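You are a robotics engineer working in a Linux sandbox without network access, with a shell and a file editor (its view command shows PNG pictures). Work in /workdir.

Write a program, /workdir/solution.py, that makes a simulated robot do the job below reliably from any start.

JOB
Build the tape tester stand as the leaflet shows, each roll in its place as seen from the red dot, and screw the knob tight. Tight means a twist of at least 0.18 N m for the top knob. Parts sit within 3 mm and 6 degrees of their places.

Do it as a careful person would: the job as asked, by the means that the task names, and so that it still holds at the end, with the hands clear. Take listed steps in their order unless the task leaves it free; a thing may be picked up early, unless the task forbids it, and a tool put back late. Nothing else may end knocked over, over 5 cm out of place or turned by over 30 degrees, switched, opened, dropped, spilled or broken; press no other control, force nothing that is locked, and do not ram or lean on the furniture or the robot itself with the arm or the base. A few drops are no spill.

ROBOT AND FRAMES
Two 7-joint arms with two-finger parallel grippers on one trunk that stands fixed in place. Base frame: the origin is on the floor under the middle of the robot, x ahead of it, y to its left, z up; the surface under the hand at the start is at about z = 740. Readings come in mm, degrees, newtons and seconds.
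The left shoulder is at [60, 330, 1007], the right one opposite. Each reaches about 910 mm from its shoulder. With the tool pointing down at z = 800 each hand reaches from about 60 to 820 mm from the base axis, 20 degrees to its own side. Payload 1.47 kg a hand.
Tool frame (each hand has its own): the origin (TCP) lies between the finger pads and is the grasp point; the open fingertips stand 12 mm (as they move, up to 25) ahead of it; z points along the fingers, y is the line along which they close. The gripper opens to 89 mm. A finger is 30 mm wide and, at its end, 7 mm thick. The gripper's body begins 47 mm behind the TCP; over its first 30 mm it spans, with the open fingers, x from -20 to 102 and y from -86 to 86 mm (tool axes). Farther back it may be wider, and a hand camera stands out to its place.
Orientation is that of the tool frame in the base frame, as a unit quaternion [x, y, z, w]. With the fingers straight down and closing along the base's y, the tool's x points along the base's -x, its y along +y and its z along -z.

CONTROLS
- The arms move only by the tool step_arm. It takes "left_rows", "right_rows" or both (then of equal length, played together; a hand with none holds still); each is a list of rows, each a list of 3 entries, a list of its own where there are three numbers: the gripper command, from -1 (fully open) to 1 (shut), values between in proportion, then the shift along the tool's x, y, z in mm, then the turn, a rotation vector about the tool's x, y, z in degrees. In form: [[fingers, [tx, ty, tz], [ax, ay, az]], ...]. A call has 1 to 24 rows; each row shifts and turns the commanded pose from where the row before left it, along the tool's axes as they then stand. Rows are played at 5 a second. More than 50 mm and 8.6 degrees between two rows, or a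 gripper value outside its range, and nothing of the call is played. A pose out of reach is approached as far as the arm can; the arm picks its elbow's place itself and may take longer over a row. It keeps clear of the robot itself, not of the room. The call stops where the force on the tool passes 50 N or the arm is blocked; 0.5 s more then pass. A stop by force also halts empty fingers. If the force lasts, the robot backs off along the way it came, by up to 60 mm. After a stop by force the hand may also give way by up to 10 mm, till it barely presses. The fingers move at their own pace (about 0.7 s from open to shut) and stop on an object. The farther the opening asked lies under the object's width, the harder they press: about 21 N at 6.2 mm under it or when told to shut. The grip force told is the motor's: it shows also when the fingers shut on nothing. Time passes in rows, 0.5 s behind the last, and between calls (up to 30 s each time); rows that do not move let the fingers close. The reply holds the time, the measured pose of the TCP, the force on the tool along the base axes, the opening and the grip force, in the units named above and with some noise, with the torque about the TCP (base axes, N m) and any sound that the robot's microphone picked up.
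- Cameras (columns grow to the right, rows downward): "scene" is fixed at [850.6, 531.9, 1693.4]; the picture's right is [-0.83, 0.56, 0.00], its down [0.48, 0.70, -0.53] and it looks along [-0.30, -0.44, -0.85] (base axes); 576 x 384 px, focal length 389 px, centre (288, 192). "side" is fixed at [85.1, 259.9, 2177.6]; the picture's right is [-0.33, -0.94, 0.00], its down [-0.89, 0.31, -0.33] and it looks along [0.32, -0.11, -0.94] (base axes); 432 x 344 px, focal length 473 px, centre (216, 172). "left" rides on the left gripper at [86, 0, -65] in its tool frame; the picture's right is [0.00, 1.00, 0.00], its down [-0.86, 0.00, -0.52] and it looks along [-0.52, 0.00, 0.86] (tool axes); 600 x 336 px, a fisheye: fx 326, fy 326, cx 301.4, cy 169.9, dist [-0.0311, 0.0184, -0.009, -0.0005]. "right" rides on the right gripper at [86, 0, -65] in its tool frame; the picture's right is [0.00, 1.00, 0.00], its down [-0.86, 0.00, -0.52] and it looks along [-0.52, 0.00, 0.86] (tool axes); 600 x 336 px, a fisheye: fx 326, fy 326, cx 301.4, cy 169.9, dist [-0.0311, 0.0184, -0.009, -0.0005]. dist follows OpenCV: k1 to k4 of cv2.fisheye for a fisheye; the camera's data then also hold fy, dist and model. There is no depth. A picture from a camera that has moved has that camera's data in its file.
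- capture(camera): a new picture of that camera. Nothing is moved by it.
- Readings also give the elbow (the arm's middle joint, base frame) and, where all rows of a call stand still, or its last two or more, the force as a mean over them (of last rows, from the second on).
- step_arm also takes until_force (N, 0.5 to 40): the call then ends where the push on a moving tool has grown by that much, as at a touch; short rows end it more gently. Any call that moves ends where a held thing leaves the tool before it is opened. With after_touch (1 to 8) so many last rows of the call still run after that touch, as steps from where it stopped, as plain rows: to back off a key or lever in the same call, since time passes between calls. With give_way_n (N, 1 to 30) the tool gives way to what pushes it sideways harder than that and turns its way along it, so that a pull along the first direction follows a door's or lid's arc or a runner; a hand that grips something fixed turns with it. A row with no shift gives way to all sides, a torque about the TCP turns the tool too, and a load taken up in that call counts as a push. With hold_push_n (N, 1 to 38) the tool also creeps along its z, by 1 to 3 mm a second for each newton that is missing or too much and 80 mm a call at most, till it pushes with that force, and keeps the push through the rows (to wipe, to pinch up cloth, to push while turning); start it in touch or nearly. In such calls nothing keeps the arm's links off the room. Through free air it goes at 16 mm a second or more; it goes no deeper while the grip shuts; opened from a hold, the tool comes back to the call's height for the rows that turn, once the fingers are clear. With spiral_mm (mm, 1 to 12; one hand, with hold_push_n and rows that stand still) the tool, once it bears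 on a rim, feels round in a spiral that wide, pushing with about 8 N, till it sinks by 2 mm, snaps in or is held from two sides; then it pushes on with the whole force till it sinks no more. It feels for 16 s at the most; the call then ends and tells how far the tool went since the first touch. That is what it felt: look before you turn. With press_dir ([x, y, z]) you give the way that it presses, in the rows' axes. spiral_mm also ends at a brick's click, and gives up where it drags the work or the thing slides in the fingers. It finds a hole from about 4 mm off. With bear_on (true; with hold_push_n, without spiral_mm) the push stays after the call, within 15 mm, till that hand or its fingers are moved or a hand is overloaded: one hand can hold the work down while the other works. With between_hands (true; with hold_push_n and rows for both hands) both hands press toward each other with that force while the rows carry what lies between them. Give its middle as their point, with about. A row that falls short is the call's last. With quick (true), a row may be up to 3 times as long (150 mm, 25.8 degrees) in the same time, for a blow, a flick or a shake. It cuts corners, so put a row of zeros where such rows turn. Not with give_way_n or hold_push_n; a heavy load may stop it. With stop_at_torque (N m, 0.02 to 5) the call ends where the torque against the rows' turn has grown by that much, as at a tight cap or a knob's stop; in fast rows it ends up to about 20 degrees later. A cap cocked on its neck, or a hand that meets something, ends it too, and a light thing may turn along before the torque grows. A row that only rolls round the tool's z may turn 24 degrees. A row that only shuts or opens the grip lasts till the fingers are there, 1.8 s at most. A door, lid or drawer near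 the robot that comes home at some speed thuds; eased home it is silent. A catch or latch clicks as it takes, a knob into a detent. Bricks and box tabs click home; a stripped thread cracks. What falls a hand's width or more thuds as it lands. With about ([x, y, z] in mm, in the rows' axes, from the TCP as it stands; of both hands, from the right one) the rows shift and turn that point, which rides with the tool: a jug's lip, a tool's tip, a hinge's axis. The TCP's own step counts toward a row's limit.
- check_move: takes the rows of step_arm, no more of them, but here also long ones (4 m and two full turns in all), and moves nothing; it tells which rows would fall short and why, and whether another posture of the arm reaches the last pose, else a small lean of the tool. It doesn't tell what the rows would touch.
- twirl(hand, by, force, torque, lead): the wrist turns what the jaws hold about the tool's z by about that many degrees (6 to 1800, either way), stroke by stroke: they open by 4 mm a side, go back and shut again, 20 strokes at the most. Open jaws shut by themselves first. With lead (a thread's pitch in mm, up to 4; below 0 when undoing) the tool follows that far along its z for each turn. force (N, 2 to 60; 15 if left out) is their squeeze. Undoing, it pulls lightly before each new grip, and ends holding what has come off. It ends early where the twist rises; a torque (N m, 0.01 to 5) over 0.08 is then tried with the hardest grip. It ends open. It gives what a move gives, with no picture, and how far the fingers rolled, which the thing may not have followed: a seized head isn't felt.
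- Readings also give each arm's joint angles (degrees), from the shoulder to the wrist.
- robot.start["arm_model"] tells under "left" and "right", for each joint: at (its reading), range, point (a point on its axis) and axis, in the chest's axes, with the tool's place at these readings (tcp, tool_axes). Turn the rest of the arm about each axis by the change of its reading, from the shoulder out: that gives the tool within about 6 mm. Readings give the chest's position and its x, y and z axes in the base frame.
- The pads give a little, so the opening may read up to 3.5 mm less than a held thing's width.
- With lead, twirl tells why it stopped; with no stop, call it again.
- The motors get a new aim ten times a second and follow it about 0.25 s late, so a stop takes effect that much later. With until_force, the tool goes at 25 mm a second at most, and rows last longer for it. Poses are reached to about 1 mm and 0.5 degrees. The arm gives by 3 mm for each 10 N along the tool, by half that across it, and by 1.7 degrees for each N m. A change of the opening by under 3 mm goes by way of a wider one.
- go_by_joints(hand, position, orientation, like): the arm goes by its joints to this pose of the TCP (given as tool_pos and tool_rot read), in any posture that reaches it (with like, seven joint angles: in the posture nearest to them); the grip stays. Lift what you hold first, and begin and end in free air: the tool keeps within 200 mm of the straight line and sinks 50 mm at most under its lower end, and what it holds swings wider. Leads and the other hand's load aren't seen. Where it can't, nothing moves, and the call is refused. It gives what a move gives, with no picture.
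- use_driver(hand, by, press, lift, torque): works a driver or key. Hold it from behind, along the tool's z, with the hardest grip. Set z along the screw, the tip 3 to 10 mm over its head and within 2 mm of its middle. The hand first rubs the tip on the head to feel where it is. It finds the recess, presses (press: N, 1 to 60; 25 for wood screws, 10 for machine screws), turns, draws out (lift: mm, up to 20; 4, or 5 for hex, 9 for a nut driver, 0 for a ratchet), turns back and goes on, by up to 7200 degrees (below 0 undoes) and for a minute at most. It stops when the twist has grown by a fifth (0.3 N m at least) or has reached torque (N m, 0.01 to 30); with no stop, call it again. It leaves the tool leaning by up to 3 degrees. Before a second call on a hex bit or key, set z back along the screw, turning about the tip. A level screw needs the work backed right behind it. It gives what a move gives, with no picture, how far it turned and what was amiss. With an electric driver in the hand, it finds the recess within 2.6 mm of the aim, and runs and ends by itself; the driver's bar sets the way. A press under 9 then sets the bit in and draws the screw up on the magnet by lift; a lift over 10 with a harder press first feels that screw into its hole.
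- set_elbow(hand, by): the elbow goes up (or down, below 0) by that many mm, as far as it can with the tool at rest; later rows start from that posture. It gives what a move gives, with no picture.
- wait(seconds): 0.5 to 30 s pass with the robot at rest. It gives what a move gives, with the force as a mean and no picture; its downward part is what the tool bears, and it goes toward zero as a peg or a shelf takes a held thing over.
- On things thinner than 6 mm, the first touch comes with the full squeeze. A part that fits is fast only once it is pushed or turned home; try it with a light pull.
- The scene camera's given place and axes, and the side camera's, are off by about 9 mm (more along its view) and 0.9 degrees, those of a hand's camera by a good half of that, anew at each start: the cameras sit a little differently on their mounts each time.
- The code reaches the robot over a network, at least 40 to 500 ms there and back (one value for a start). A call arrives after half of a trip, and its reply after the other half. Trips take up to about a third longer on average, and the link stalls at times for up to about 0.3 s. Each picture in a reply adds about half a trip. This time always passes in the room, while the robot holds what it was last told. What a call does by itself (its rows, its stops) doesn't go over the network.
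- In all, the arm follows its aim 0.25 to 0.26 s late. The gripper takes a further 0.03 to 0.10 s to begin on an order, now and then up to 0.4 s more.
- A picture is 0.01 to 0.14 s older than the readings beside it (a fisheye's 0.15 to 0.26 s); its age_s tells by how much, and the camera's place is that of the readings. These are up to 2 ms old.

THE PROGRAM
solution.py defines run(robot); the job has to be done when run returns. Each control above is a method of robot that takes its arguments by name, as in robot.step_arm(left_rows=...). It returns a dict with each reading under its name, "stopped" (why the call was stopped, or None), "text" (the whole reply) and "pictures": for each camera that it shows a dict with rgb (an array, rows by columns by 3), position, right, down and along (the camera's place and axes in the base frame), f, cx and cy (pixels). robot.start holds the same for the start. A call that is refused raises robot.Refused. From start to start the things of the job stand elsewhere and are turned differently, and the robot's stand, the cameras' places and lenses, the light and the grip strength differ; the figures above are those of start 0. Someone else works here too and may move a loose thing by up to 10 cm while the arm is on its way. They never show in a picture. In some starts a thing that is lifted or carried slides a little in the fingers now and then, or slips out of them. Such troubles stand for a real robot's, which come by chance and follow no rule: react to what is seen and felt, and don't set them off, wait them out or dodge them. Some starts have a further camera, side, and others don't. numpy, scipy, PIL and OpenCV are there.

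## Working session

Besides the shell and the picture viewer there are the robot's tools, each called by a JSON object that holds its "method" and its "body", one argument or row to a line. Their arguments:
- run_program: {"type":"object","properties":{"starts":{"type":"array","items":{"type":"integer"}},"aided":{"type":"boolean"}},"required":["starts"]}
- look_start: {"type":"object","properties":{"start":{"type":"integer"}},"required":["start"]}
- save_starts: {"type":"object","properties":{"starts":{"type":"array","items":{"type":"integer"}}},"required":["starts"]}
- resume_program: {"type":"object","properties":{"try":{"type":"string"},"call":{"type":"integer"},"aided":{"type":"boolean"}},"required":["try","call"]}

Start 0 reads:
time_s: 0.0
left_tool_pos: [562.5, 346.6, 999.4]
left_tool_rot: [-0.001, 1.0, 0.0, 0.001]
left_force: [-0.1, 0.5, 0.0]
left_torque: [-0.02, 0.0, -0.01]
left_width: 88.6
left_grasp_force: 0.1
left_joint angles: [107.4, -47.0, -82.9, 102.0, -46.7, 86.9, -149.0]
left_elbow: [171.4, 516.7, 1213.6]
right_tool_pos: [446.4, -122.2, 1026.4]
right_tool_rot: [0.0, 1.0, 0.0, 0.0]
right_force: [-0.5, -0.8, 0.1]
right_torque: [0.05, 0.0, 0.0]
right_width: 88.8
right_grasp_force: 0.0
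right_joint angles: [42.5, -7.9, -13.3, 115.5, -1.9, 72.2, -150.1]
right_elbow: [78.2, -329.7, 1306.3]
chest position: [-0.1, -0.2, 1007.0]
chest axes: [[1.0, 0.0, 0.0], [0.0, 1.0, 0.0], [0.0, 0.0, 1.0]]
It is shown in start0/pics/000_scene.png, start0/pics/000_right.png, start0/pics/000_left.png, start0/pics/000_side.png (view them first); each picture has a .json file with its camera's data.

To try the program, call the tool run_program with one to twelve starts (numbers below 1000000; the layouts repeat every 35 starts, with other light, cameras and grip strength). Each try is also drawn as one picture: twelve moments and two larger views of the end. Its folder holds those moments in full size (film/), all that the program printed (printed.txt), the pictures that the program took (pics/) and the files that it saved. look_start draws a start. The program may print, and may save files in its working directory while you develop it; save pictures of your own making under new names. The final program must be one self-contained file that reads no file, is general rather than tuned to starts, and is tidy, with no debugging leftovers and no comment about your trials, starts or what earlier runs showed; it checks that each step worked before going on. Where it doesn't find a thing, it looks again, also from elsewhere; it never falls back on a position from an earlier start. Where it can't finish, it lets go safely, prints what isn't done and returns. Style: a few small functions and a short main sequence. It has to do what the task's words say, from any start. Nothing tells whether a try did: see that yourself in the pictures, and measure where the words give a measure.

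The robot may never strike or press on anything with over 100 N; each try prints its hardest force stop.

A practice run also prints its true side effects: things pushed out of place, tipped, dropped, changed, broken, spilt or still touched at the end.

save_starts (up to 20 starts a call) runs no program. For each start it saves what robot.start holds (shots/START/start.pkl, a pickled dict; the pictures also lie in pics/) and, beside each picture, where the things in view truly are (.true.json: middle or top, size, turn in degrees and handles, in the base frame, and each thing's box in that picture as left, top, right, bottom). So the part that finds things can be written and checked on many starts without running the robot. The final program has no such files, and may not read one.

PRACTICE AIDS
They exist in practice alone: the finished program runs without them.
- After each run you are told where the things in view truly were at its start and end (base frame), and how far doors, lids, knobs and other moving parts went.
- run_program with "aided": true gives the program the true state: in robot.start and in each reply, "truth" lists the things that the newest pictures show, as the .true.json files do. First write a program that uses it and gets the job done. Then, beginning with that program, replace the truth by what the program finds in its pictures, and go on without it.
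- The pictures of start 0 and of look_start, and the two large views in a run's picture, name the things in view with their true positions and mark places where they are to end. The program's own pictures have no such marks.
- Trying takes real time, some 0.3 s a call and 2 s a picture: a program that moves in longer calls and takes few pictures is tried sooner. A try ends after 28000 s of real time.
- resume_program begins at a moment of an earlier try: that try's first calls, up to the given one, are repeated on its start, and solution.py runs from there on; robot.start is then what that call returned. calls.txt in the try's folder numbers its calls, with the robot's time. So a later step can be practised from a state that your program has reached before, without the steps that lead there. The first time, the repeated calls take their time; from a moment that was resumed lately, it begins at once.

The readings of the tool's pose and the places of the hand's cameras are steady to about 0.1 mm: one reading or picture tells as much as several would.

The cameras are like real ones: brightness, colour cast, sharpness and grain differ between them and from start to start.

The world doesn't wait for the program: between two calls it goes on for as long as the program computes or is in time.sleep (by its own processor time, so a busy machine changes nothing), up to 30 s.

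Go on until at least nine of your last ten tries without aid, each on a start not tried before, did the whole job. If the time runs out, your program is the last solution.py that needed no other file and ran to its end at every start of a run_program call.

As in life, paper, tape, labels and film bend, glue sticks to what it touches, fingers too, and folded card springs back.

```bash
cd /workdir; ls -laR . | head -50; cat start0/pics/*.json; nproc; python3 -c "import cv2,scipy,numpy,sys;print(cv2.__version__,scipy.__version__,numpy.__version__,sys.version)"
```

```text
.:
total 16
drwxr-xr-x  4 agent agent 4096 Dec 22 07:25 .
drwxr-xr-x 22 root  root  4096 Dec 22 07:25 ..
drwxr-xr-x  2 agent agent 4096 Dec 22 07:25 pics
drwxr-xr-x  3 agent agent 4096 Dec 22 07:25 start0

./pics:
total 8
drwxr-xr-x 2 agent agent 4096 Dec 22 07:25 .
drwxr-xr-x 4 agent agent 4096 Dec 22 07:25 ..

./start0:
total 12
drwxr-xr-x 3 agent agent 4096 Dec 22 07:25 .
drwxr-xr-x 4 agent agent 4096 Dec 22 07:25 ..
drwxr-xr-x 2 agent agent 4096 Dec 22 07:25 pics

./start0/pics:
total 1084
drwxr-xr-x 2 agent agent   4096 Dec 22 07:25 .
drwxr-xr-x 3 agent agent   4096 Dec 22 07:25 ..
-rw-r--r-- 1 agent agent    272 Jan  1  1970 000_left.json
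-rw-r--r-- 1 agent agent 255682 Jan  1  1970 000_left.png
-rw-r--r-- 1 agent agent    272 Jan  1  1970 000_right.json
-rw-r--r-- 1 agent agent 276836 Jan  1  1970 000_right.png
-rw-r--r-- 1 agent agent    195 Jan  1  1970 000_scene.json
-rw-r--r-- 1 agent agent 321998 Jan  1  1970 000_scene.png
-rw-r--r-- 1 agent agent    196 Jan  1  1970 000_side.json
-rw-r--r-- 1 agent agent 224405 Jan  1  1970 000_side.png
{"position": [476.5, 347.0, 1063.8], "right": [-0.0014, 1.0, -0.0012], "down": [0.8555, 0.0018, 0.5178], "along": [0.5178, -0.0003, -0.8555], "f": 326.0, "cx": 301.4, "cy": 169.9, "fy": 326.0, "dist": [-0.0311, 0.0184, -0.009, -0.0005], "model": "fisheye", "age_s": 0.169}{"position": [360.0, -121.8, 1091.5], "right": [0.0001, 1.0, -0.0015], "down": [0.8559, 0.0007, 0.5172], "along": [0.5172, -0.0013, -0.8559], "f": 326.0, "cx": 301.4, "cy": 169.9, "fy": 326.0, "dist": [-0.0311, 0.0184, -0.009, -0.0005], "model": "fisheye", "age_s": 0.236}{"position": [850.6, 531.9, 1693.4], "right": [-0.828, 0.5607, 0.0], "down": [0.4752, 0.7017, -0.5309], "along": [-0.2977, -0.4396, -0.8474], "f": 388.6, "cx": 288.0, "cy": 192.0, "age_s": 0.032}{"position": [85.1, 259.9, 2177.6], "right": [-0.3321, -0.9432, 0.0], "down": [-0.8888, 0.3129, -0.3348], "along": [0.3158, -0.1112, -0.9423], "f": 472.6, "cx": 216.0, "cy": 172.0, "age_s": 0.033}2
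4.12.0 1.16.1 2.3.5 3.13.15 (main, Aug  5 2026, 12:25:43) [GCC 15.3.0]
```

View /workdir/start0/pics/000_scene.png

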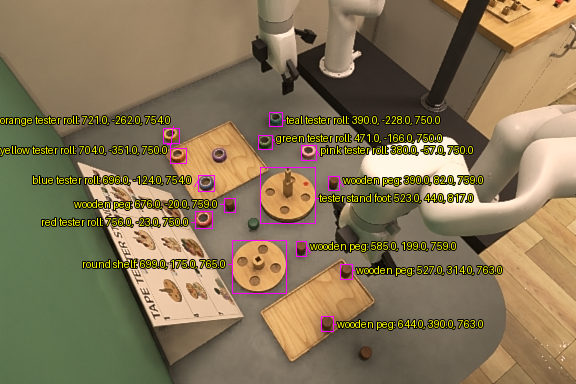

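View /workdir/start0/pics/000_right.png

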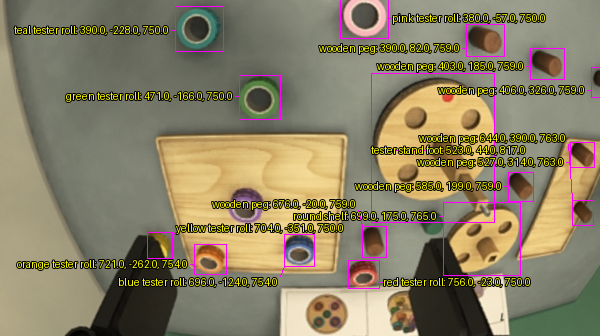

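View /workdir/start0/pics/000_left.png

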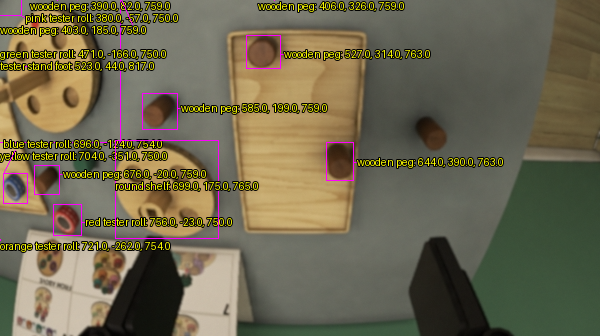

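View /workdir/start0/pics/000_side.png

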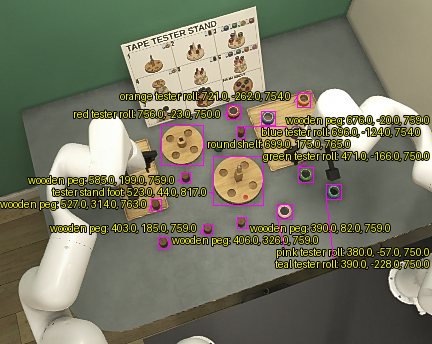

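{"method": "save_starts", "body": {
  "starts": [0,1,2,3,4,5,6,7,8,9,10,11,12,13,14,15,16,17,18,19]
}}

```text
shots/0: start.pkl, pics/000_scene.true.json, pics/000_right.true.json, pics/000_left.true.json, pics/000_side.true.json
shots/1: start.pkl, pics/000_scene.true.json, pics/000_right.true.json, pics/000_left.true.json, pics/000_side.true.json
shots/2: start.pkl, pics/000_scene.true.json, pics/000_right.true.json, pics/000_left.true.json, pics/000_side.true.json
shots/3: start.pkl, pics/000_scene.true.json, pics/000_right.true.json, pics/000_left.true.json, pics/000_side.true.json
shots/4: start.pkl, pics/000_scene.true.json, pics/000_right.true.json, pics/000_left.true.json, pics/000_side.true.json
shots/5: start.pkl, pics/000_scene.true.json, pics/000_right.true.json, pics/000_left.true.json, pics/000_side.true.json
shots/6: start.pkl, pics/000_scene.true.json, pics/000_right.true.json, pics/000_left.true.json, pics/000_side.true.json
shots/7: start.pkl, pics/000_scene.true.json, pics/000_right.true.json, pics/000_left.true.json, pics/000_side.true.json
shots/8: start.pkl, pics/000_scene.true.json, pics/000_right.true.json, pics/000_left.true.json, pics/000_side.true.json
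shots/9: start.pkl, pics/000_scene.true.json, pics/000_right.true.json, pics/000_left.true.json, pics/000_side.true.json
shots/10: start.pkl, pics/000_scene.true.json, pics/000_right.true.json, pics/000_left.true.json, pics/000_side.true.json
shots/11: start.pkl, pics/000_scene.true.json, pics/000_right.true.json, pics/000_left.true.json, pics/000_side.true.json
shots/12: start.pkl, pics/000_scene.true.json, pics/000_right.true.json, pics/000_left.true.json, pics/000_side.true.json
shots/13: start.pkl, pics/000_scene.true.json, pics/000_right.true.json, pics/000_left.true.json, pics/000_side.true.json
shots/14: start.pkl, pics/000_scene.true.json, pics/000_right.true.json, pics/000_left.true.json, pics/000_side.true.json
shots/15: start.pkl, pics/000_scene.true.json, pics/000_right.true.json, pics/000_left.true.json, pics/000_side.true.json
shots/16: start.pkl, pics/000_scene.true.json, pics/000_right.true.json, pics/000_left.true.json, pics/000_side.true.json
shots/17: start.pkl, pics/000_scene.true.json, pics/000_right.true.json, pics/000_left.true.json, pics/000_side.true.json
shots/18: start.pkl, pics/000_scene.true.json, pics/000_right.true.json, pics/000_left.true.json, pics/000_side.true.json
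shots/19: start.pkl, pics/000_scene.true.json, pics/000_right.true.json, pics/000_left.true.json, pics/000_side.true.json
```

```bash
cd /workdir; ls shots/0 shots/0/pics; cat shots/0/pics/000_scene.true.json; echo; python3 -c "
import pickle
s=pickle.load(open('shots/0/start.pkl','rb'))
for k,v in s.items():
    if k=='pictures':
        for c,p in v.items(): print(c,{a:(b if a!='rgb' else b.shape) for a,b in p.items()})
    else: print(k,v)
"
```

```text
shots/0:
pics
start.pkl

shots/0/pics:
000_left.json
000_left.png
000_left.true.json
000_right.json
000_right.png
000_right.true.json
000_scene.json
000_scene.png
000_scene.true.json
000_side.json
000_side.png
000_side.true.json
{"time_s": 0.0, "things": [{"name": "tester stand foot", "centre": [523.0, 44.0, 817.0], "size": [156.0, 156.0, 155.0], "yaw": -88.0, "tilt": 0, "foot_top_z": [740.0, 895.0], "box": [260, 167, 315, 223]}, {"name": "wooden peg", "centre": [527.0, 314.0, 763.0], "size": [26.0, 26.0, 38.0], "yaw": -164.0, "tilt": 0, "foot_top_z": [744.0, 782.0], "box": [340, 264, 352, 279]}, {"name": "red tester roll", "centre": [756.0, -23.0, 750.0], "size": [43.0, 43.0, 20.0], "yaw": 89.0, "tilt": 0, "foot_top_z": [740.0, 760.0], "box": [195, 211, 212, 228]}, {"name": "wooden peg", "centre": [644.0, 390.0, 763.0], "size": [26.0, 26.0, 38.0], "yaw": -135.0, "tilt": 0, "foot_top_z": [744.0, 782.0], "box": [321, 316, 333, 331]}, {"name": "yellow tester roll", "centre": [704.0, -351.0, 750.0], "size": [43.0, 43.0, 20.0], "yaw": 175.0, "tilt": 0, "foot_top_z": [740.0, 760.0], "box": [163, 128, 179, 143]}, {"name": "wooden peg", "centre": [406.0, 326.0, 759.0], "size": [26.0, 26.0, 38.0], "yaw": 48.0, "tilt": 0, "foot_top_z": [740.0, 778.0]}, {"name": "green tester roll", "centre": [471.0, -166.0, 750.0], "size": [43.0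, 43.0, 20.0], "yaw": -62.0, "tilt": 0, "foot_top_z": [740.0, 760.0], "box": [258, 135, 272, 149]}, {"name": "wooden peg", "centre": [585.0, 199.0, 759.0], "size": [26.0, 26.0, 38.0], "yaw": -97.0, "tilt": 0, "foot_top_z": [740.0, 778.0], "box": [296, 241, 306, 256]}, {"name": "blue tester roll", "centre": [696.0, -124.0, 754.0], "size": [43.0, 43.0, 20.0], "yaw": 29.0, "tilt": 0, "foot_top_z": [744.0, 764.0], "box": [198, 175, 214, 191]}, {"name": "round shelf", "centre": [699.0, 175.0, 765.0], "size": [135.0, 135.0, 51.0], "yaw": -90.0, "tilt": 0, "foot_top_z": [740.0, 791.0], "box": [232, 240, 286, 293]}, {"name": "wooden peg", "centre": [390.0, 82.0, 759.0], "size": [26.0, 26.0, 38.0], "yaw": 165.0, "tilt": 0, "foot_top_z": [740.0, 778.0], "box": [328, 176, 339, 190]}, {"name": "pink tester roll", "centre": [380.0, -57.0, 750.0], "size": [43.0, 43.0, 20.0], "yaw": -41.0, "tilt": 0, "foot_top_z": [740.0, 760.0], "box": [301, 145, 316, 160]}, {"name": "wooden peg", "centre": [403.0, 185.0, 759.0], "size": [26.0, 26.0, 38.0], "yaw": -131.0, "tilt": 0, "foot_top_z": [740.0, 778.0]}, {"name": "orange tester roll", "centre": [721.0, -262.0, 754.0], "size": [43.0, 43.0, 20.0], "yaw": -111.0, "tilt": 0, "foot_top_z": [744.0, 764.0], "box": [170, 148, 186, 163]}, {"name": "wooden peg", "centre": [676.0, -20.0, 759.0], "size": [26.0, 26.0, 38.0], "yaw": 32.0, "tilt": 0, "foot_top_z": [740.0, 778.0], "box": [224, 198, 235, 212]}, {"name": "teal tester roll", "centre": [390.0, -228.0, 750.0], "size": [43.0, 43.0, 20.0], "yaw": 129.0, "tilt": 0, "foot_top_z": [740.0, 760.0], "box": [269, 112, 282, 126]}]}
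stopped None
text time_s: 0.0
left_tool_pos: [562.5, 346.6, 999.4]
left_tool_rot: [-0.001, 1.0, 0.0, 0.001]
left_force: [-0.1, 0.5, 0.0]
left_torque: [-0.02, 0.0, -0.01]
left_width: 88.6
left_grasp_force: 0.1
left_joint angles: [107.4, -47.0, -82.9, 102.0, -46.7, 86.9, -149.0]
left_elbow: [171.4, 516.7, 1213.6]
right_tool_pos: [446.4, -122.2, 1026.4]
right_tool_rot: [0.0, 1.0, 0.0, 0.0]
right_force: [-0.5, -0.8, 0.1]
right_torque: [0.05, 0.0, 0.0]
right_width: 88.8
right_grasp_force: 0.0
right_joint angles: [42.5, -7.9, -13.3, 115.5, -1.9, 72.2, -150.1]
right_elbow: [78.2, -329.7, 1306.3]
chest position: [-0.1, -0.2, 1007.0]
chest axes: [[1.0, 0.0, 0.0], [0.0, 1.0, 0.0], [0.0, 0.0, 1.0]]
time_s 0.0
left_tool_pos [562.5, 346.6, 999.4]
left_tool_rot [-0.001, 1.0, 0.0, 0.001]
left_force [-0.1, 0.5, 0.0]
left_torque [-0.02, 0.0, -0.01]
left_width 88.6
left_grasp_force 0.1
left_joint angles [107.4, -47.0, -82.9, 102.0, -46.7, 86.9, -149.0]
left_elbow [171.4, 516.7, 1213.6]
right_tool_pos [446.4, -122.2, 1026.4]
right_tool_rot [0.0, 1.0, 0.0, 0.0]
right_force [-0.5, -0.8, 0.1]
right_torque [0.05, 0.0, 0.0]
right_width 88.8
right_grasp_force 0.0
right_joint angles [42.5, -7.9, -13.3, 115.5, -1.9, 72.2, -150.1]
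right_elbow [78.2, -329.7, 1306.3]
chest position [-0.1, -0.2, 1007.0]
chest axes [[1.0, 0.0, 0.0], [0.0, 1.0, 0.0], [0.0, 0.0, 1.0]]
scene {'position': array([ 850.6,  531.9, 1693.4]), 'right': array([-0.828 ,  0.5607,  0.    ]), 'down': array([ 0.4752,  0.7017, -0.5309]), 'along': array([-0.2977, -0.4396, -0.8474]), 'f': 388.6, 'cx': 288.0, 'cy': 192.0, 'age_s': 0.032, 'rgb': (384, 576, 3)}
right {'position': array([ 360. , -121.8, 1091.5]), 'right': array([ 1.0e-04,  1.0e+00, -1.5e-03]), 'down': array([8.559e-01, 7.000e-04, 5.172e-01]), 'along': array([ 0.5172, -0.0013, -0.8559]), 'f': 326.0, 'cx': 301.4, 'cy': 169.9, 'fy': 326.0, 'dist': array([-0.0311,  0.0184, -0.009 , -0.0005]), 'model': 'fisheye', 'age_s': 0.236, 'rgb': (336, 600, 3)}
left {'position': array([ 476.5,  347. , 1063.8]), 'right': array([-0.0014,  1.    , -0.0012]), 'down': array([0.8555, 0.0018, 0.5178]), 'along': array([ 5.178e-01, -3.000e-04, -8.555e-01]), 'f': 326.0, 'cx': 301.4, 'cy': 169.9, 'fy': 326.0, 'dist': array([-0.0311,  0.0184, -0.009 , -0.0005]), 'model': 'fisheye', 'age_s': 0.169, 'rgb': (336, 600, 3)}
side {'position': array([  85.1,  259.9, 2177.6]), 'right': array([-0.3321, -0.9432,  0.    ]), 'down': array([-0.8888,  0.3129, -0.3348]), 'along': array([ 0.3158, -0.1112, -0.9423]), 'f': 472.6, 'cx': 216.0, 'cy': 172.0, 'age_s': 0.033, 'rgb': (344, 432, 3)}
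arm_model {'left': {'at': [107.38, -47.03, -82.93, 102.02, -46.68, 86.86, -148.95], 'range': [[-175.0, 175.0], [-116.0, 118.0], [-175.0, 175.0], [-3.0, 181.0], [-175.0, 175.0], [-95.0, 178.0], [-175.0, 175.0]], 'point': [[60.0, 330.0, 0.0], [60.0, 330.0, 0.0], [124.0, 534.6, 199.7], [172.4, 514.8, 204.4], [497.2, 385.7, 239.1], [497.2, 385.7, 239.1], [562.4, 346.6, 142.2]], 'axis': [[0.0, 0.0, -1.0], [0.9543, -0.2987, 0.0], [-0.2186, -0.6983, -0.6816], [0.3195, 0.6088, -0.7262], [-0.8563, 0.5137, 0.0539], [0.5145, 0.8575, 0.0005], [-0.001, 0.0, 1.0]], 'slides': [False, False, False, False, False, False, False], 'tcp': [562.6, 346.6, -7.6], 'tool_axes': [[-1.0, -0.0015, -0.001], [-0.0015, 1.0, 0.0], [0.001, 0.0, -1.0]]}, 'right': {'at': [42.5, -7.91, -13.34, 115.49, -1.92, 72.21, -150.13], 'range': [[-175.0, 175.0], [-116.0, 118.0], [-175.0, 175.0], [-3.0, 181.0], [-175.0, 175.0], [-95.0, 178.0], [-175.0, 175.0]], 'point': [[60.0, -330.0, 0.0], [60.0, -330.0, 0.0], [30.3, -357.2, 290.2], [75.8, -332.0, 297.2], [380.4, -160.0, 266.4], [380.4, -160.0, 266.4], [446.3, -122.2, 169.4]], 'axis': [[0.0, 0.0, 1.0], [-0.6756, 0.7373, 0.0], [-0.1014, -0.0929, 0.9905], [-0.4889, 0.8718, 0.0317], [0.8257, 0.4742, -0.3054], [-0.498, 0.8672, -0.0002], [0.0002, -0.0001, -1.0]], 'slides': [False, False, False, False, False, False, False], 'tcp': [446.3, -122.2, 19.6], 'tool_axes': [[-1.0, 0.0, -0.0002], [0.0, 1.0, -0.0001], [0.0002, -0.0001, -1.0]]}}
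```

{"method": "save_starts", "body": {
  "starts": [20,21,22,23,24,25,26,27,28,29,30,31,32,33,34]
}}

```text
shots/20: start.pkl, pics/000_scene.true.json, pics/000_right.true.json, pics/000_left.true.json, pics/000_side.true.json
shots/21: start.pkl, pics/000_scene.true.json, pics/000_right.true.json, pics/000_left.true.json, pics/000_side.true.json
shots/22: start.pkl, pics/000_scene.true.json, pics/000_right.true.json, pics/000_left.true.json, pics/000_side.true.json
shots/23: start.pkl, pics/000_scene.true.json, pics/000_right.true.json, pics/000_left.true.json, pics/000_side.true.json
shots/24: start.pkl, pics/000_scene.true.json, pics/000_right.true.json, pics/000_left.true.json, pics/000_side.true.json
shots/25: start.pkl, pics/000_scene.true.json, pics/000_right.true.json, pics/000_left.true.json, pics/000_side.true.json
shots/26: start.pkl, pics/000_scene.true.json, pics/000_right.true.json, pics/000_left.true.json, pics/000_side.true.json
shots/27: start.pkl, pics/000_scene.true.json, pics/000_right.true.json, pics/000_left.true.json, pics/000_side.true.json
shots/28: start.pkl, pics/000_scene.true.json, pics/000_right.true.json, pics/000_left.true.json, pics/000_side.true.json
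shots/29: start.pkl, pics/000_scene.true.json, pics/000_right.true.json, pics/000_left.true.json, pics/000_side.true.json
shots/30: start.pkl, pics/000_scene.true.json, pics/000_right.true.json, pics/000_left.true.json, pics/000_side.true.json
shots/31: start.pkl, pics/000_scene.true.json, pics/000_right.true.json, pics/000_left.true.json, pics/000_side.true.json
shots/32: start.pkl, pics/000_scene.true.json, pics/000_right.true.json, pics/000_left.true.json, pics/000_side.true.json
shots/33: start.pkl, pics/000_scene.true.json, pics/000_right.true.json, pics/000_left.true.json, pics/000_side.true.json
shots/34: start.pkl, pics/000_scene.true.json, pics/000_right.true.json, pics/000_left.true.json, pics/000_side.true.json
```

```bash
cd /workdir; mkdir -p dev view; cat > dev/mont.py <<'E'
import pickle,cv2,numpy as np,sys
def load(n): return pickle.load(open(f'/workdir/shots/{n}/start.pkl','rb'))
def mont(ims,cols,out,scale=1):
    h=max(i.shape[0] for i in ims); w=max(i.shape[1] for i in ims)
    rows=(len(ims)+cols-1)//cols
    M=np.zeros((rows*h,cols*w,3),np.uint8)
    for k,i in enumerate(ims):
        r,c=divmod(k,cols); M[r*h:r*h+i.shape[0],c*w:c*w+i.shape[1]]=i
    if scale!=1: M=cv2.resize(M,None,fx=scale,fy=scale,interpolation=cv2.INTER_CUBIC)
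    cv2.imwrite(out,M[...,::-1])
E
python3 - <<'E'
import sys; sys.path.insert(0,'dev')
from mont import *
s=load(0)
mont([s['pictures']['scene']['rgb']],1,'view/a.png',3)
mont([s['pictures']['side']['rgb']],1,'view/b.png',3)
mont([load(i)['pictures']['scene']['rgb'] for i in range(1,13)],3,'view/c.png')
for i in range(35):
    s=load(i); print(i,[(c,p['rgb'].shape[:2],round(p['f'])) for c,p in s['pictures'].items()], s['pictures']['scene']['position'], s['left_tool_pos'],s['right_tool_pos'],s['chest position'])
E
```

```text
0 [('scene', (384, 576), 389), ('right', (336, 600), 326), ('left', (336, 600), 326), ('side', (344, 432), 473)] [ 850.6  531.9 1693.4] [562.5, 346.6, 999.4] [446.4, -122.2, 1026.4] [-0.1, -0.2, 1007.0]
1 [('scene', (384, 576), 494), ('right', (336, 600), 326), ('left', (336, 600), 326), ('side', (344, 432), 331)] [ 190.4  760.9 1960.7] [358.2, 293.0, 1097.0] [385.3, -69.5, 1090.6] [-0.2, 0.1, 1007.0]
2 [('scene', (384, 576), 351), ('right', (336, 600), 326), ('left', (336, 600), 326), ('side', (344, 432), 473)] [ 852.5  544.1 1725.7] [451.9, 284.1, 1005.8] [377.0, -105.5, 1085.1] [0.1, -0.2, 1007.0]
3 [('scene', (384, 576), 528), ('right', (336, 600), 326), ('left', (336, 600), 326), ('side', (344, 432), 473)] [ 145.8  764.4 1528.4] [406.8, 220.7, 1080.3] [443.4, -132.3, 1040.1] [0.0, 0.1, 1007.0]
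4 [('scene', (384, 576), 528), ('right', (336, 600), 326), ('left', (336, 600), 326), ('side', (344, 432), 356)] [  88.6  822.7 2062.4] [446.8, 672.1, 1037.2] [408.0, -218.9, 1070.0] [-0.2, -0.0, 1007.1]
5 [('scene', (384, 576), 366), ('right', (336, 600), 326), ('left', (336, 600), 326), ('side', (344, 432), 408)] [ 721.1  663.7 1738.8] [447.5, 280.9, 988.1] [372.7, -119.8, 1070.9] [-0.2, 0.0, 1006.8]
6 [('scene', (384, 576), 418), ('right', (336, 600), 326), ('left', (336, 600), 326), ('side', (344, 432), 473)] [ 393.7  731.7 1399.6] [367.7, 135.0, 1084.3] [418.2, -198.2, 1079.7] [0.1, -0.1, 1007.0]
7 [('scene', (384, 576), 528), ('right', (336, 600), 326), ('left', (336, 600), 326), ('side', (344, 432), 473)] [ 161.4  954.  1633.1] [424.4, 184.5, 1037.9] [430.1, -171.3, 1070.3] [0.1, -0.1, 1007.1]
8 [('scene', (384, 576), 525), ('right', (336, 600), 326), ('left', (336, 600), 326), ('side', (344, 432), 473)] [ 325.4  821.1 1410.4] [410.4, 214.0, 1097.1] [388.4, -49.6, 1060.9] [0.2, 0.1, 1006.9]
9 [('scene', (384, 576), 528), ('right', (336, 600), 326), ('left', (336, 600), 326), ('side', (344, 432), 341)] [ 100.7  810.5 1433.5] [433.3, 312.3, 1022.5] [383.7, -78.2, 1078.5] [-0.2, 0.0, 1006.8]
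10 [('scene', (384, 576), 369), ('right', (336, 600), 326), ('left', (336, 600), 326), ('side', (344, 432), 372)] [ 770.8  730.9 1448.9] [491.0, 210.0, 986.6] [431.2, -168.4, 1043.5] [0.1, 0.1, 1007.1]
11 [('scene', (384, 576), 376), ('right', (336, 600), 326), ('left', (336, 600), 326), ('side', (344, 432), 366)] [ 814.7 -468.5 1714.1] [442.2, 136.9, 1047.8] [436.1, -155.1, 1054.9] [0.0, -0.1, 1007.2]
12 [('scene', (384, 576), 528), ('right', (336, 600), 326), ('left', (336, 600), 326), ('side', (344, 432), 325)] [  64.2  717.3 2009.2] [431.3, 330.4, 1007.7] [461.4, -33.6, 1044.7] [0.0, 0.1, 1006.9]
13 [('scene', (384, 576), 346), ('right', (336, 600), 326), ('left', (336, 600), 326), ('side', (344, 432), 473)] [ 777.5  600.3 1622.7] [463.3, 244.7, 1036.6] [369.4, -130.1, 1082.0] [0.1, -0.2, 1007.1]
14 [('scene', (384, 576), 379), ('right', (336, 600), 326), ('left', (336, 600), 326), ('side', (344, 432), 473)] [ 409.2  631.2 1531.3] [444.4, 128.9, 1058.7] [403.6, -226.0, 1082.7] [0.1, 0.2, 1007.0]
15 [('scene', (384, 576), 528), ('right', (336, 600), 326), ('left', (336, 600), 326), ('side', (344, 432), 473)] [ -22.4 1016.  1554.9] [429.4, 172.9, 1023.0] [398.7, -234.4, 1049.3] [0.1, 0.0, 1007.1]
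16 [('scene', (384, 576), 360), ('right', (336, 600), 326), ('left', (336, 600), 326), ('side', (344, 432), 473)] [ 774.8  548.2 1577.5] [449.8, 109.1, 1048.0] [385.2, -256.8, 1097.2] [-0.1, -0.1, 1006.9]
17 [('scene', (384, 576), 453), ('right', (336, 600), 326), ('left', (336, 600), 326), ('side', (344, 432), 473)] [ 169.   810.1 1466.1] [385.8, 256.0, 1097.0] [443.1, -133.7, 999.6] [0.0, 0.1, 1006.9]
18 [('scene', (384, 576), 528), ('right', (336, 600), 326), ('left', (336, 600), 326), ('side', (344, 432), 320)] [ 657.2 1033.2 1691.5] [426.3, 180.1, 1006.6] [430.1, -170.9, 1042.9] [-0.1, -0.0, 1006.9]
19 [('scene', (384, 576), 372), ('right', (336, 600), 326), ('left', (336, 600), 326), ('side', (344, 432), 422)] [ 894.4  695.8 1512.4] [426.8, 178.7, 1028.3] [281.6, -522.9, 1009.1] [0.1, -0.1, 1006.9]
20 [('scene', (384, 576), 389), ('right', (336, 600), 326), ('left', (336, 600), 326), ('side', (344, 432), 473)] [ 736.3  794.  1410. ] [438.7, 217.0, 1007.2] [433.8, -161.0, 1035.9] [0.1, -0.1, 1007.0]
21 [('scene', (384, 576), 528), ('right', (336, 600), 326), ('left', (336, 600), 326), ('side', (344, 432), 363)] [ 149.4 1069.6 1591.2] [442.9, 133.3, 1003.8] [384.4, -257.7, 1067.9] [0.0, -0.0, 1006.9]
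22 [('scene', (384, 576), 392), ('right', (336, 600), 326), ('left', (336, 600), 326), ('side', (344, 432), 473)] [ 284.1  762.6 1419.6] [449.6, 109.6, 1050.6] [451.5, -230.0, 1082.4] [-0.1, 0.0, 1006.9]
23 [('scene', (384, 576), 453), ('right', (336, 600), 326), ('left', (336, 600), 326), ('side', (344, 432), 473)] [ 185.2  679.  1368.8] [368.3, 133.6, 1093.5] [405.3, -223.4, 1033.0] [0.3, -0.1, 1006.9]
24 [('scene', (384, 576), 360), ('right', (336, 600), 326), ('left', (336, 600), 326), ('side', (344, 432), 314)] [ 803.   705.2 1545. ] [433.7, 248.9, 1028.7] [435.2, -157.9, 1067.4] [0.1, 0.0, 1006.9]
25 [('scene', (384, 576), 457), ('right', (336, 600), 326), ('left', (336, 600), 326), ('side', (344, 432), 473)] [ 274.2  886.3 1452.3] [458.4, 255.9, 1096.0] [373.4, -117.9, 1074.5] [0.0, -0.0, 1007.0]
26 [('scene', (384, 576), 388), ('right', (336, 600), 326), ('left', (336, 600), 326), ('side', (344, 432), 473)] [ 856.2  501.3 1635.1] [452.2, 98.7, 1008.3] [594.8, -290.7, 1002.8] [0.2, -0.0, 1006.8]
27 [('scene', (384, 576), 384), ('right', (336, 600), 326), ('left', (336, 600), 326), ('side', (344, 432), 473)] [ 538.6  597.5 1531.6] [457.2, 71.8, 1018.3] [408.8, -216.8, 1022.1] [0.1, -0.1, 1007.1]
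28 [('scene', (384, 576), 408), ('right', (336, 600), 326), ('left', (336, 600), 326), ('side', (344, 432), 473)] [ 333.1  649.3 1450.9] [400.1, 232.9, 1095.6] [377.0, -105.9, 1075.4] [-0.0, -0.0, 1007.0]
29 [('scene', (384, 576), 528), ('right', (336, 600), 326), ('left', (336, 600), 326), ('side', (344, 432), 359)] [  68.9 1351.7 1824. ] [543.0, 220.9, 989.3] [448.1, -214.6, 1062.7] [-0.1, 0.1, 1007.0]
30 [('scene', (384, 576), 396), ('right', (336, 600), 326), ('left', (336, 600), 326), ('side', (344, 432), 473)] [ 263.3  734.4 1454.5] [368.9, 131.4, 1085.7] [442.2, -136.5, 1041.4] [-0.2, -0.1, 1007.2]
31 [('scene', (384, 576), 375), ('right', (336, 600), 326), ('left', (336, 600), 326), ('side', (344, 432), 473)] [ 573.7  600.5 1549.3] [443.4, 132.8, 990.6] [377.7, -266.8, 1063.8] [-0.1, 0.1, 1006.9]
32 [('scene', (384, 576), 528), ('right', (336, 600), 326), ('left', (336, 600), 326), ('side', (344, 432), 473)] [ 903.4  889.4 1833.3] [409.8, 214.7, 1025.5] [452.6, -97.6, 1040.8] [0.2, -0.0, 1006.9]
33 [('scene', (384, 576), 379), ('right', (336, 600), 326), ('left', (336, 600), 326), ('side', (344, 432), 473)] [ 741.5  471.1 1701.1] [460.8, 42.2, 1012.6] [466.3, -425.2, 1061.1] [0.1, -0.1, 1007.1]
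34 [('scene', (384, 576), 454), ('right', (336, 600), 326), ('left', (336, 600), 326), ('side', (344, 432), 347)] [ 176.4  786.2 1429.7] [394.7, 241.8, 1062.8] [458.5, -64.0, 998.8] [-0.0, -0.2, 1006.9]
```

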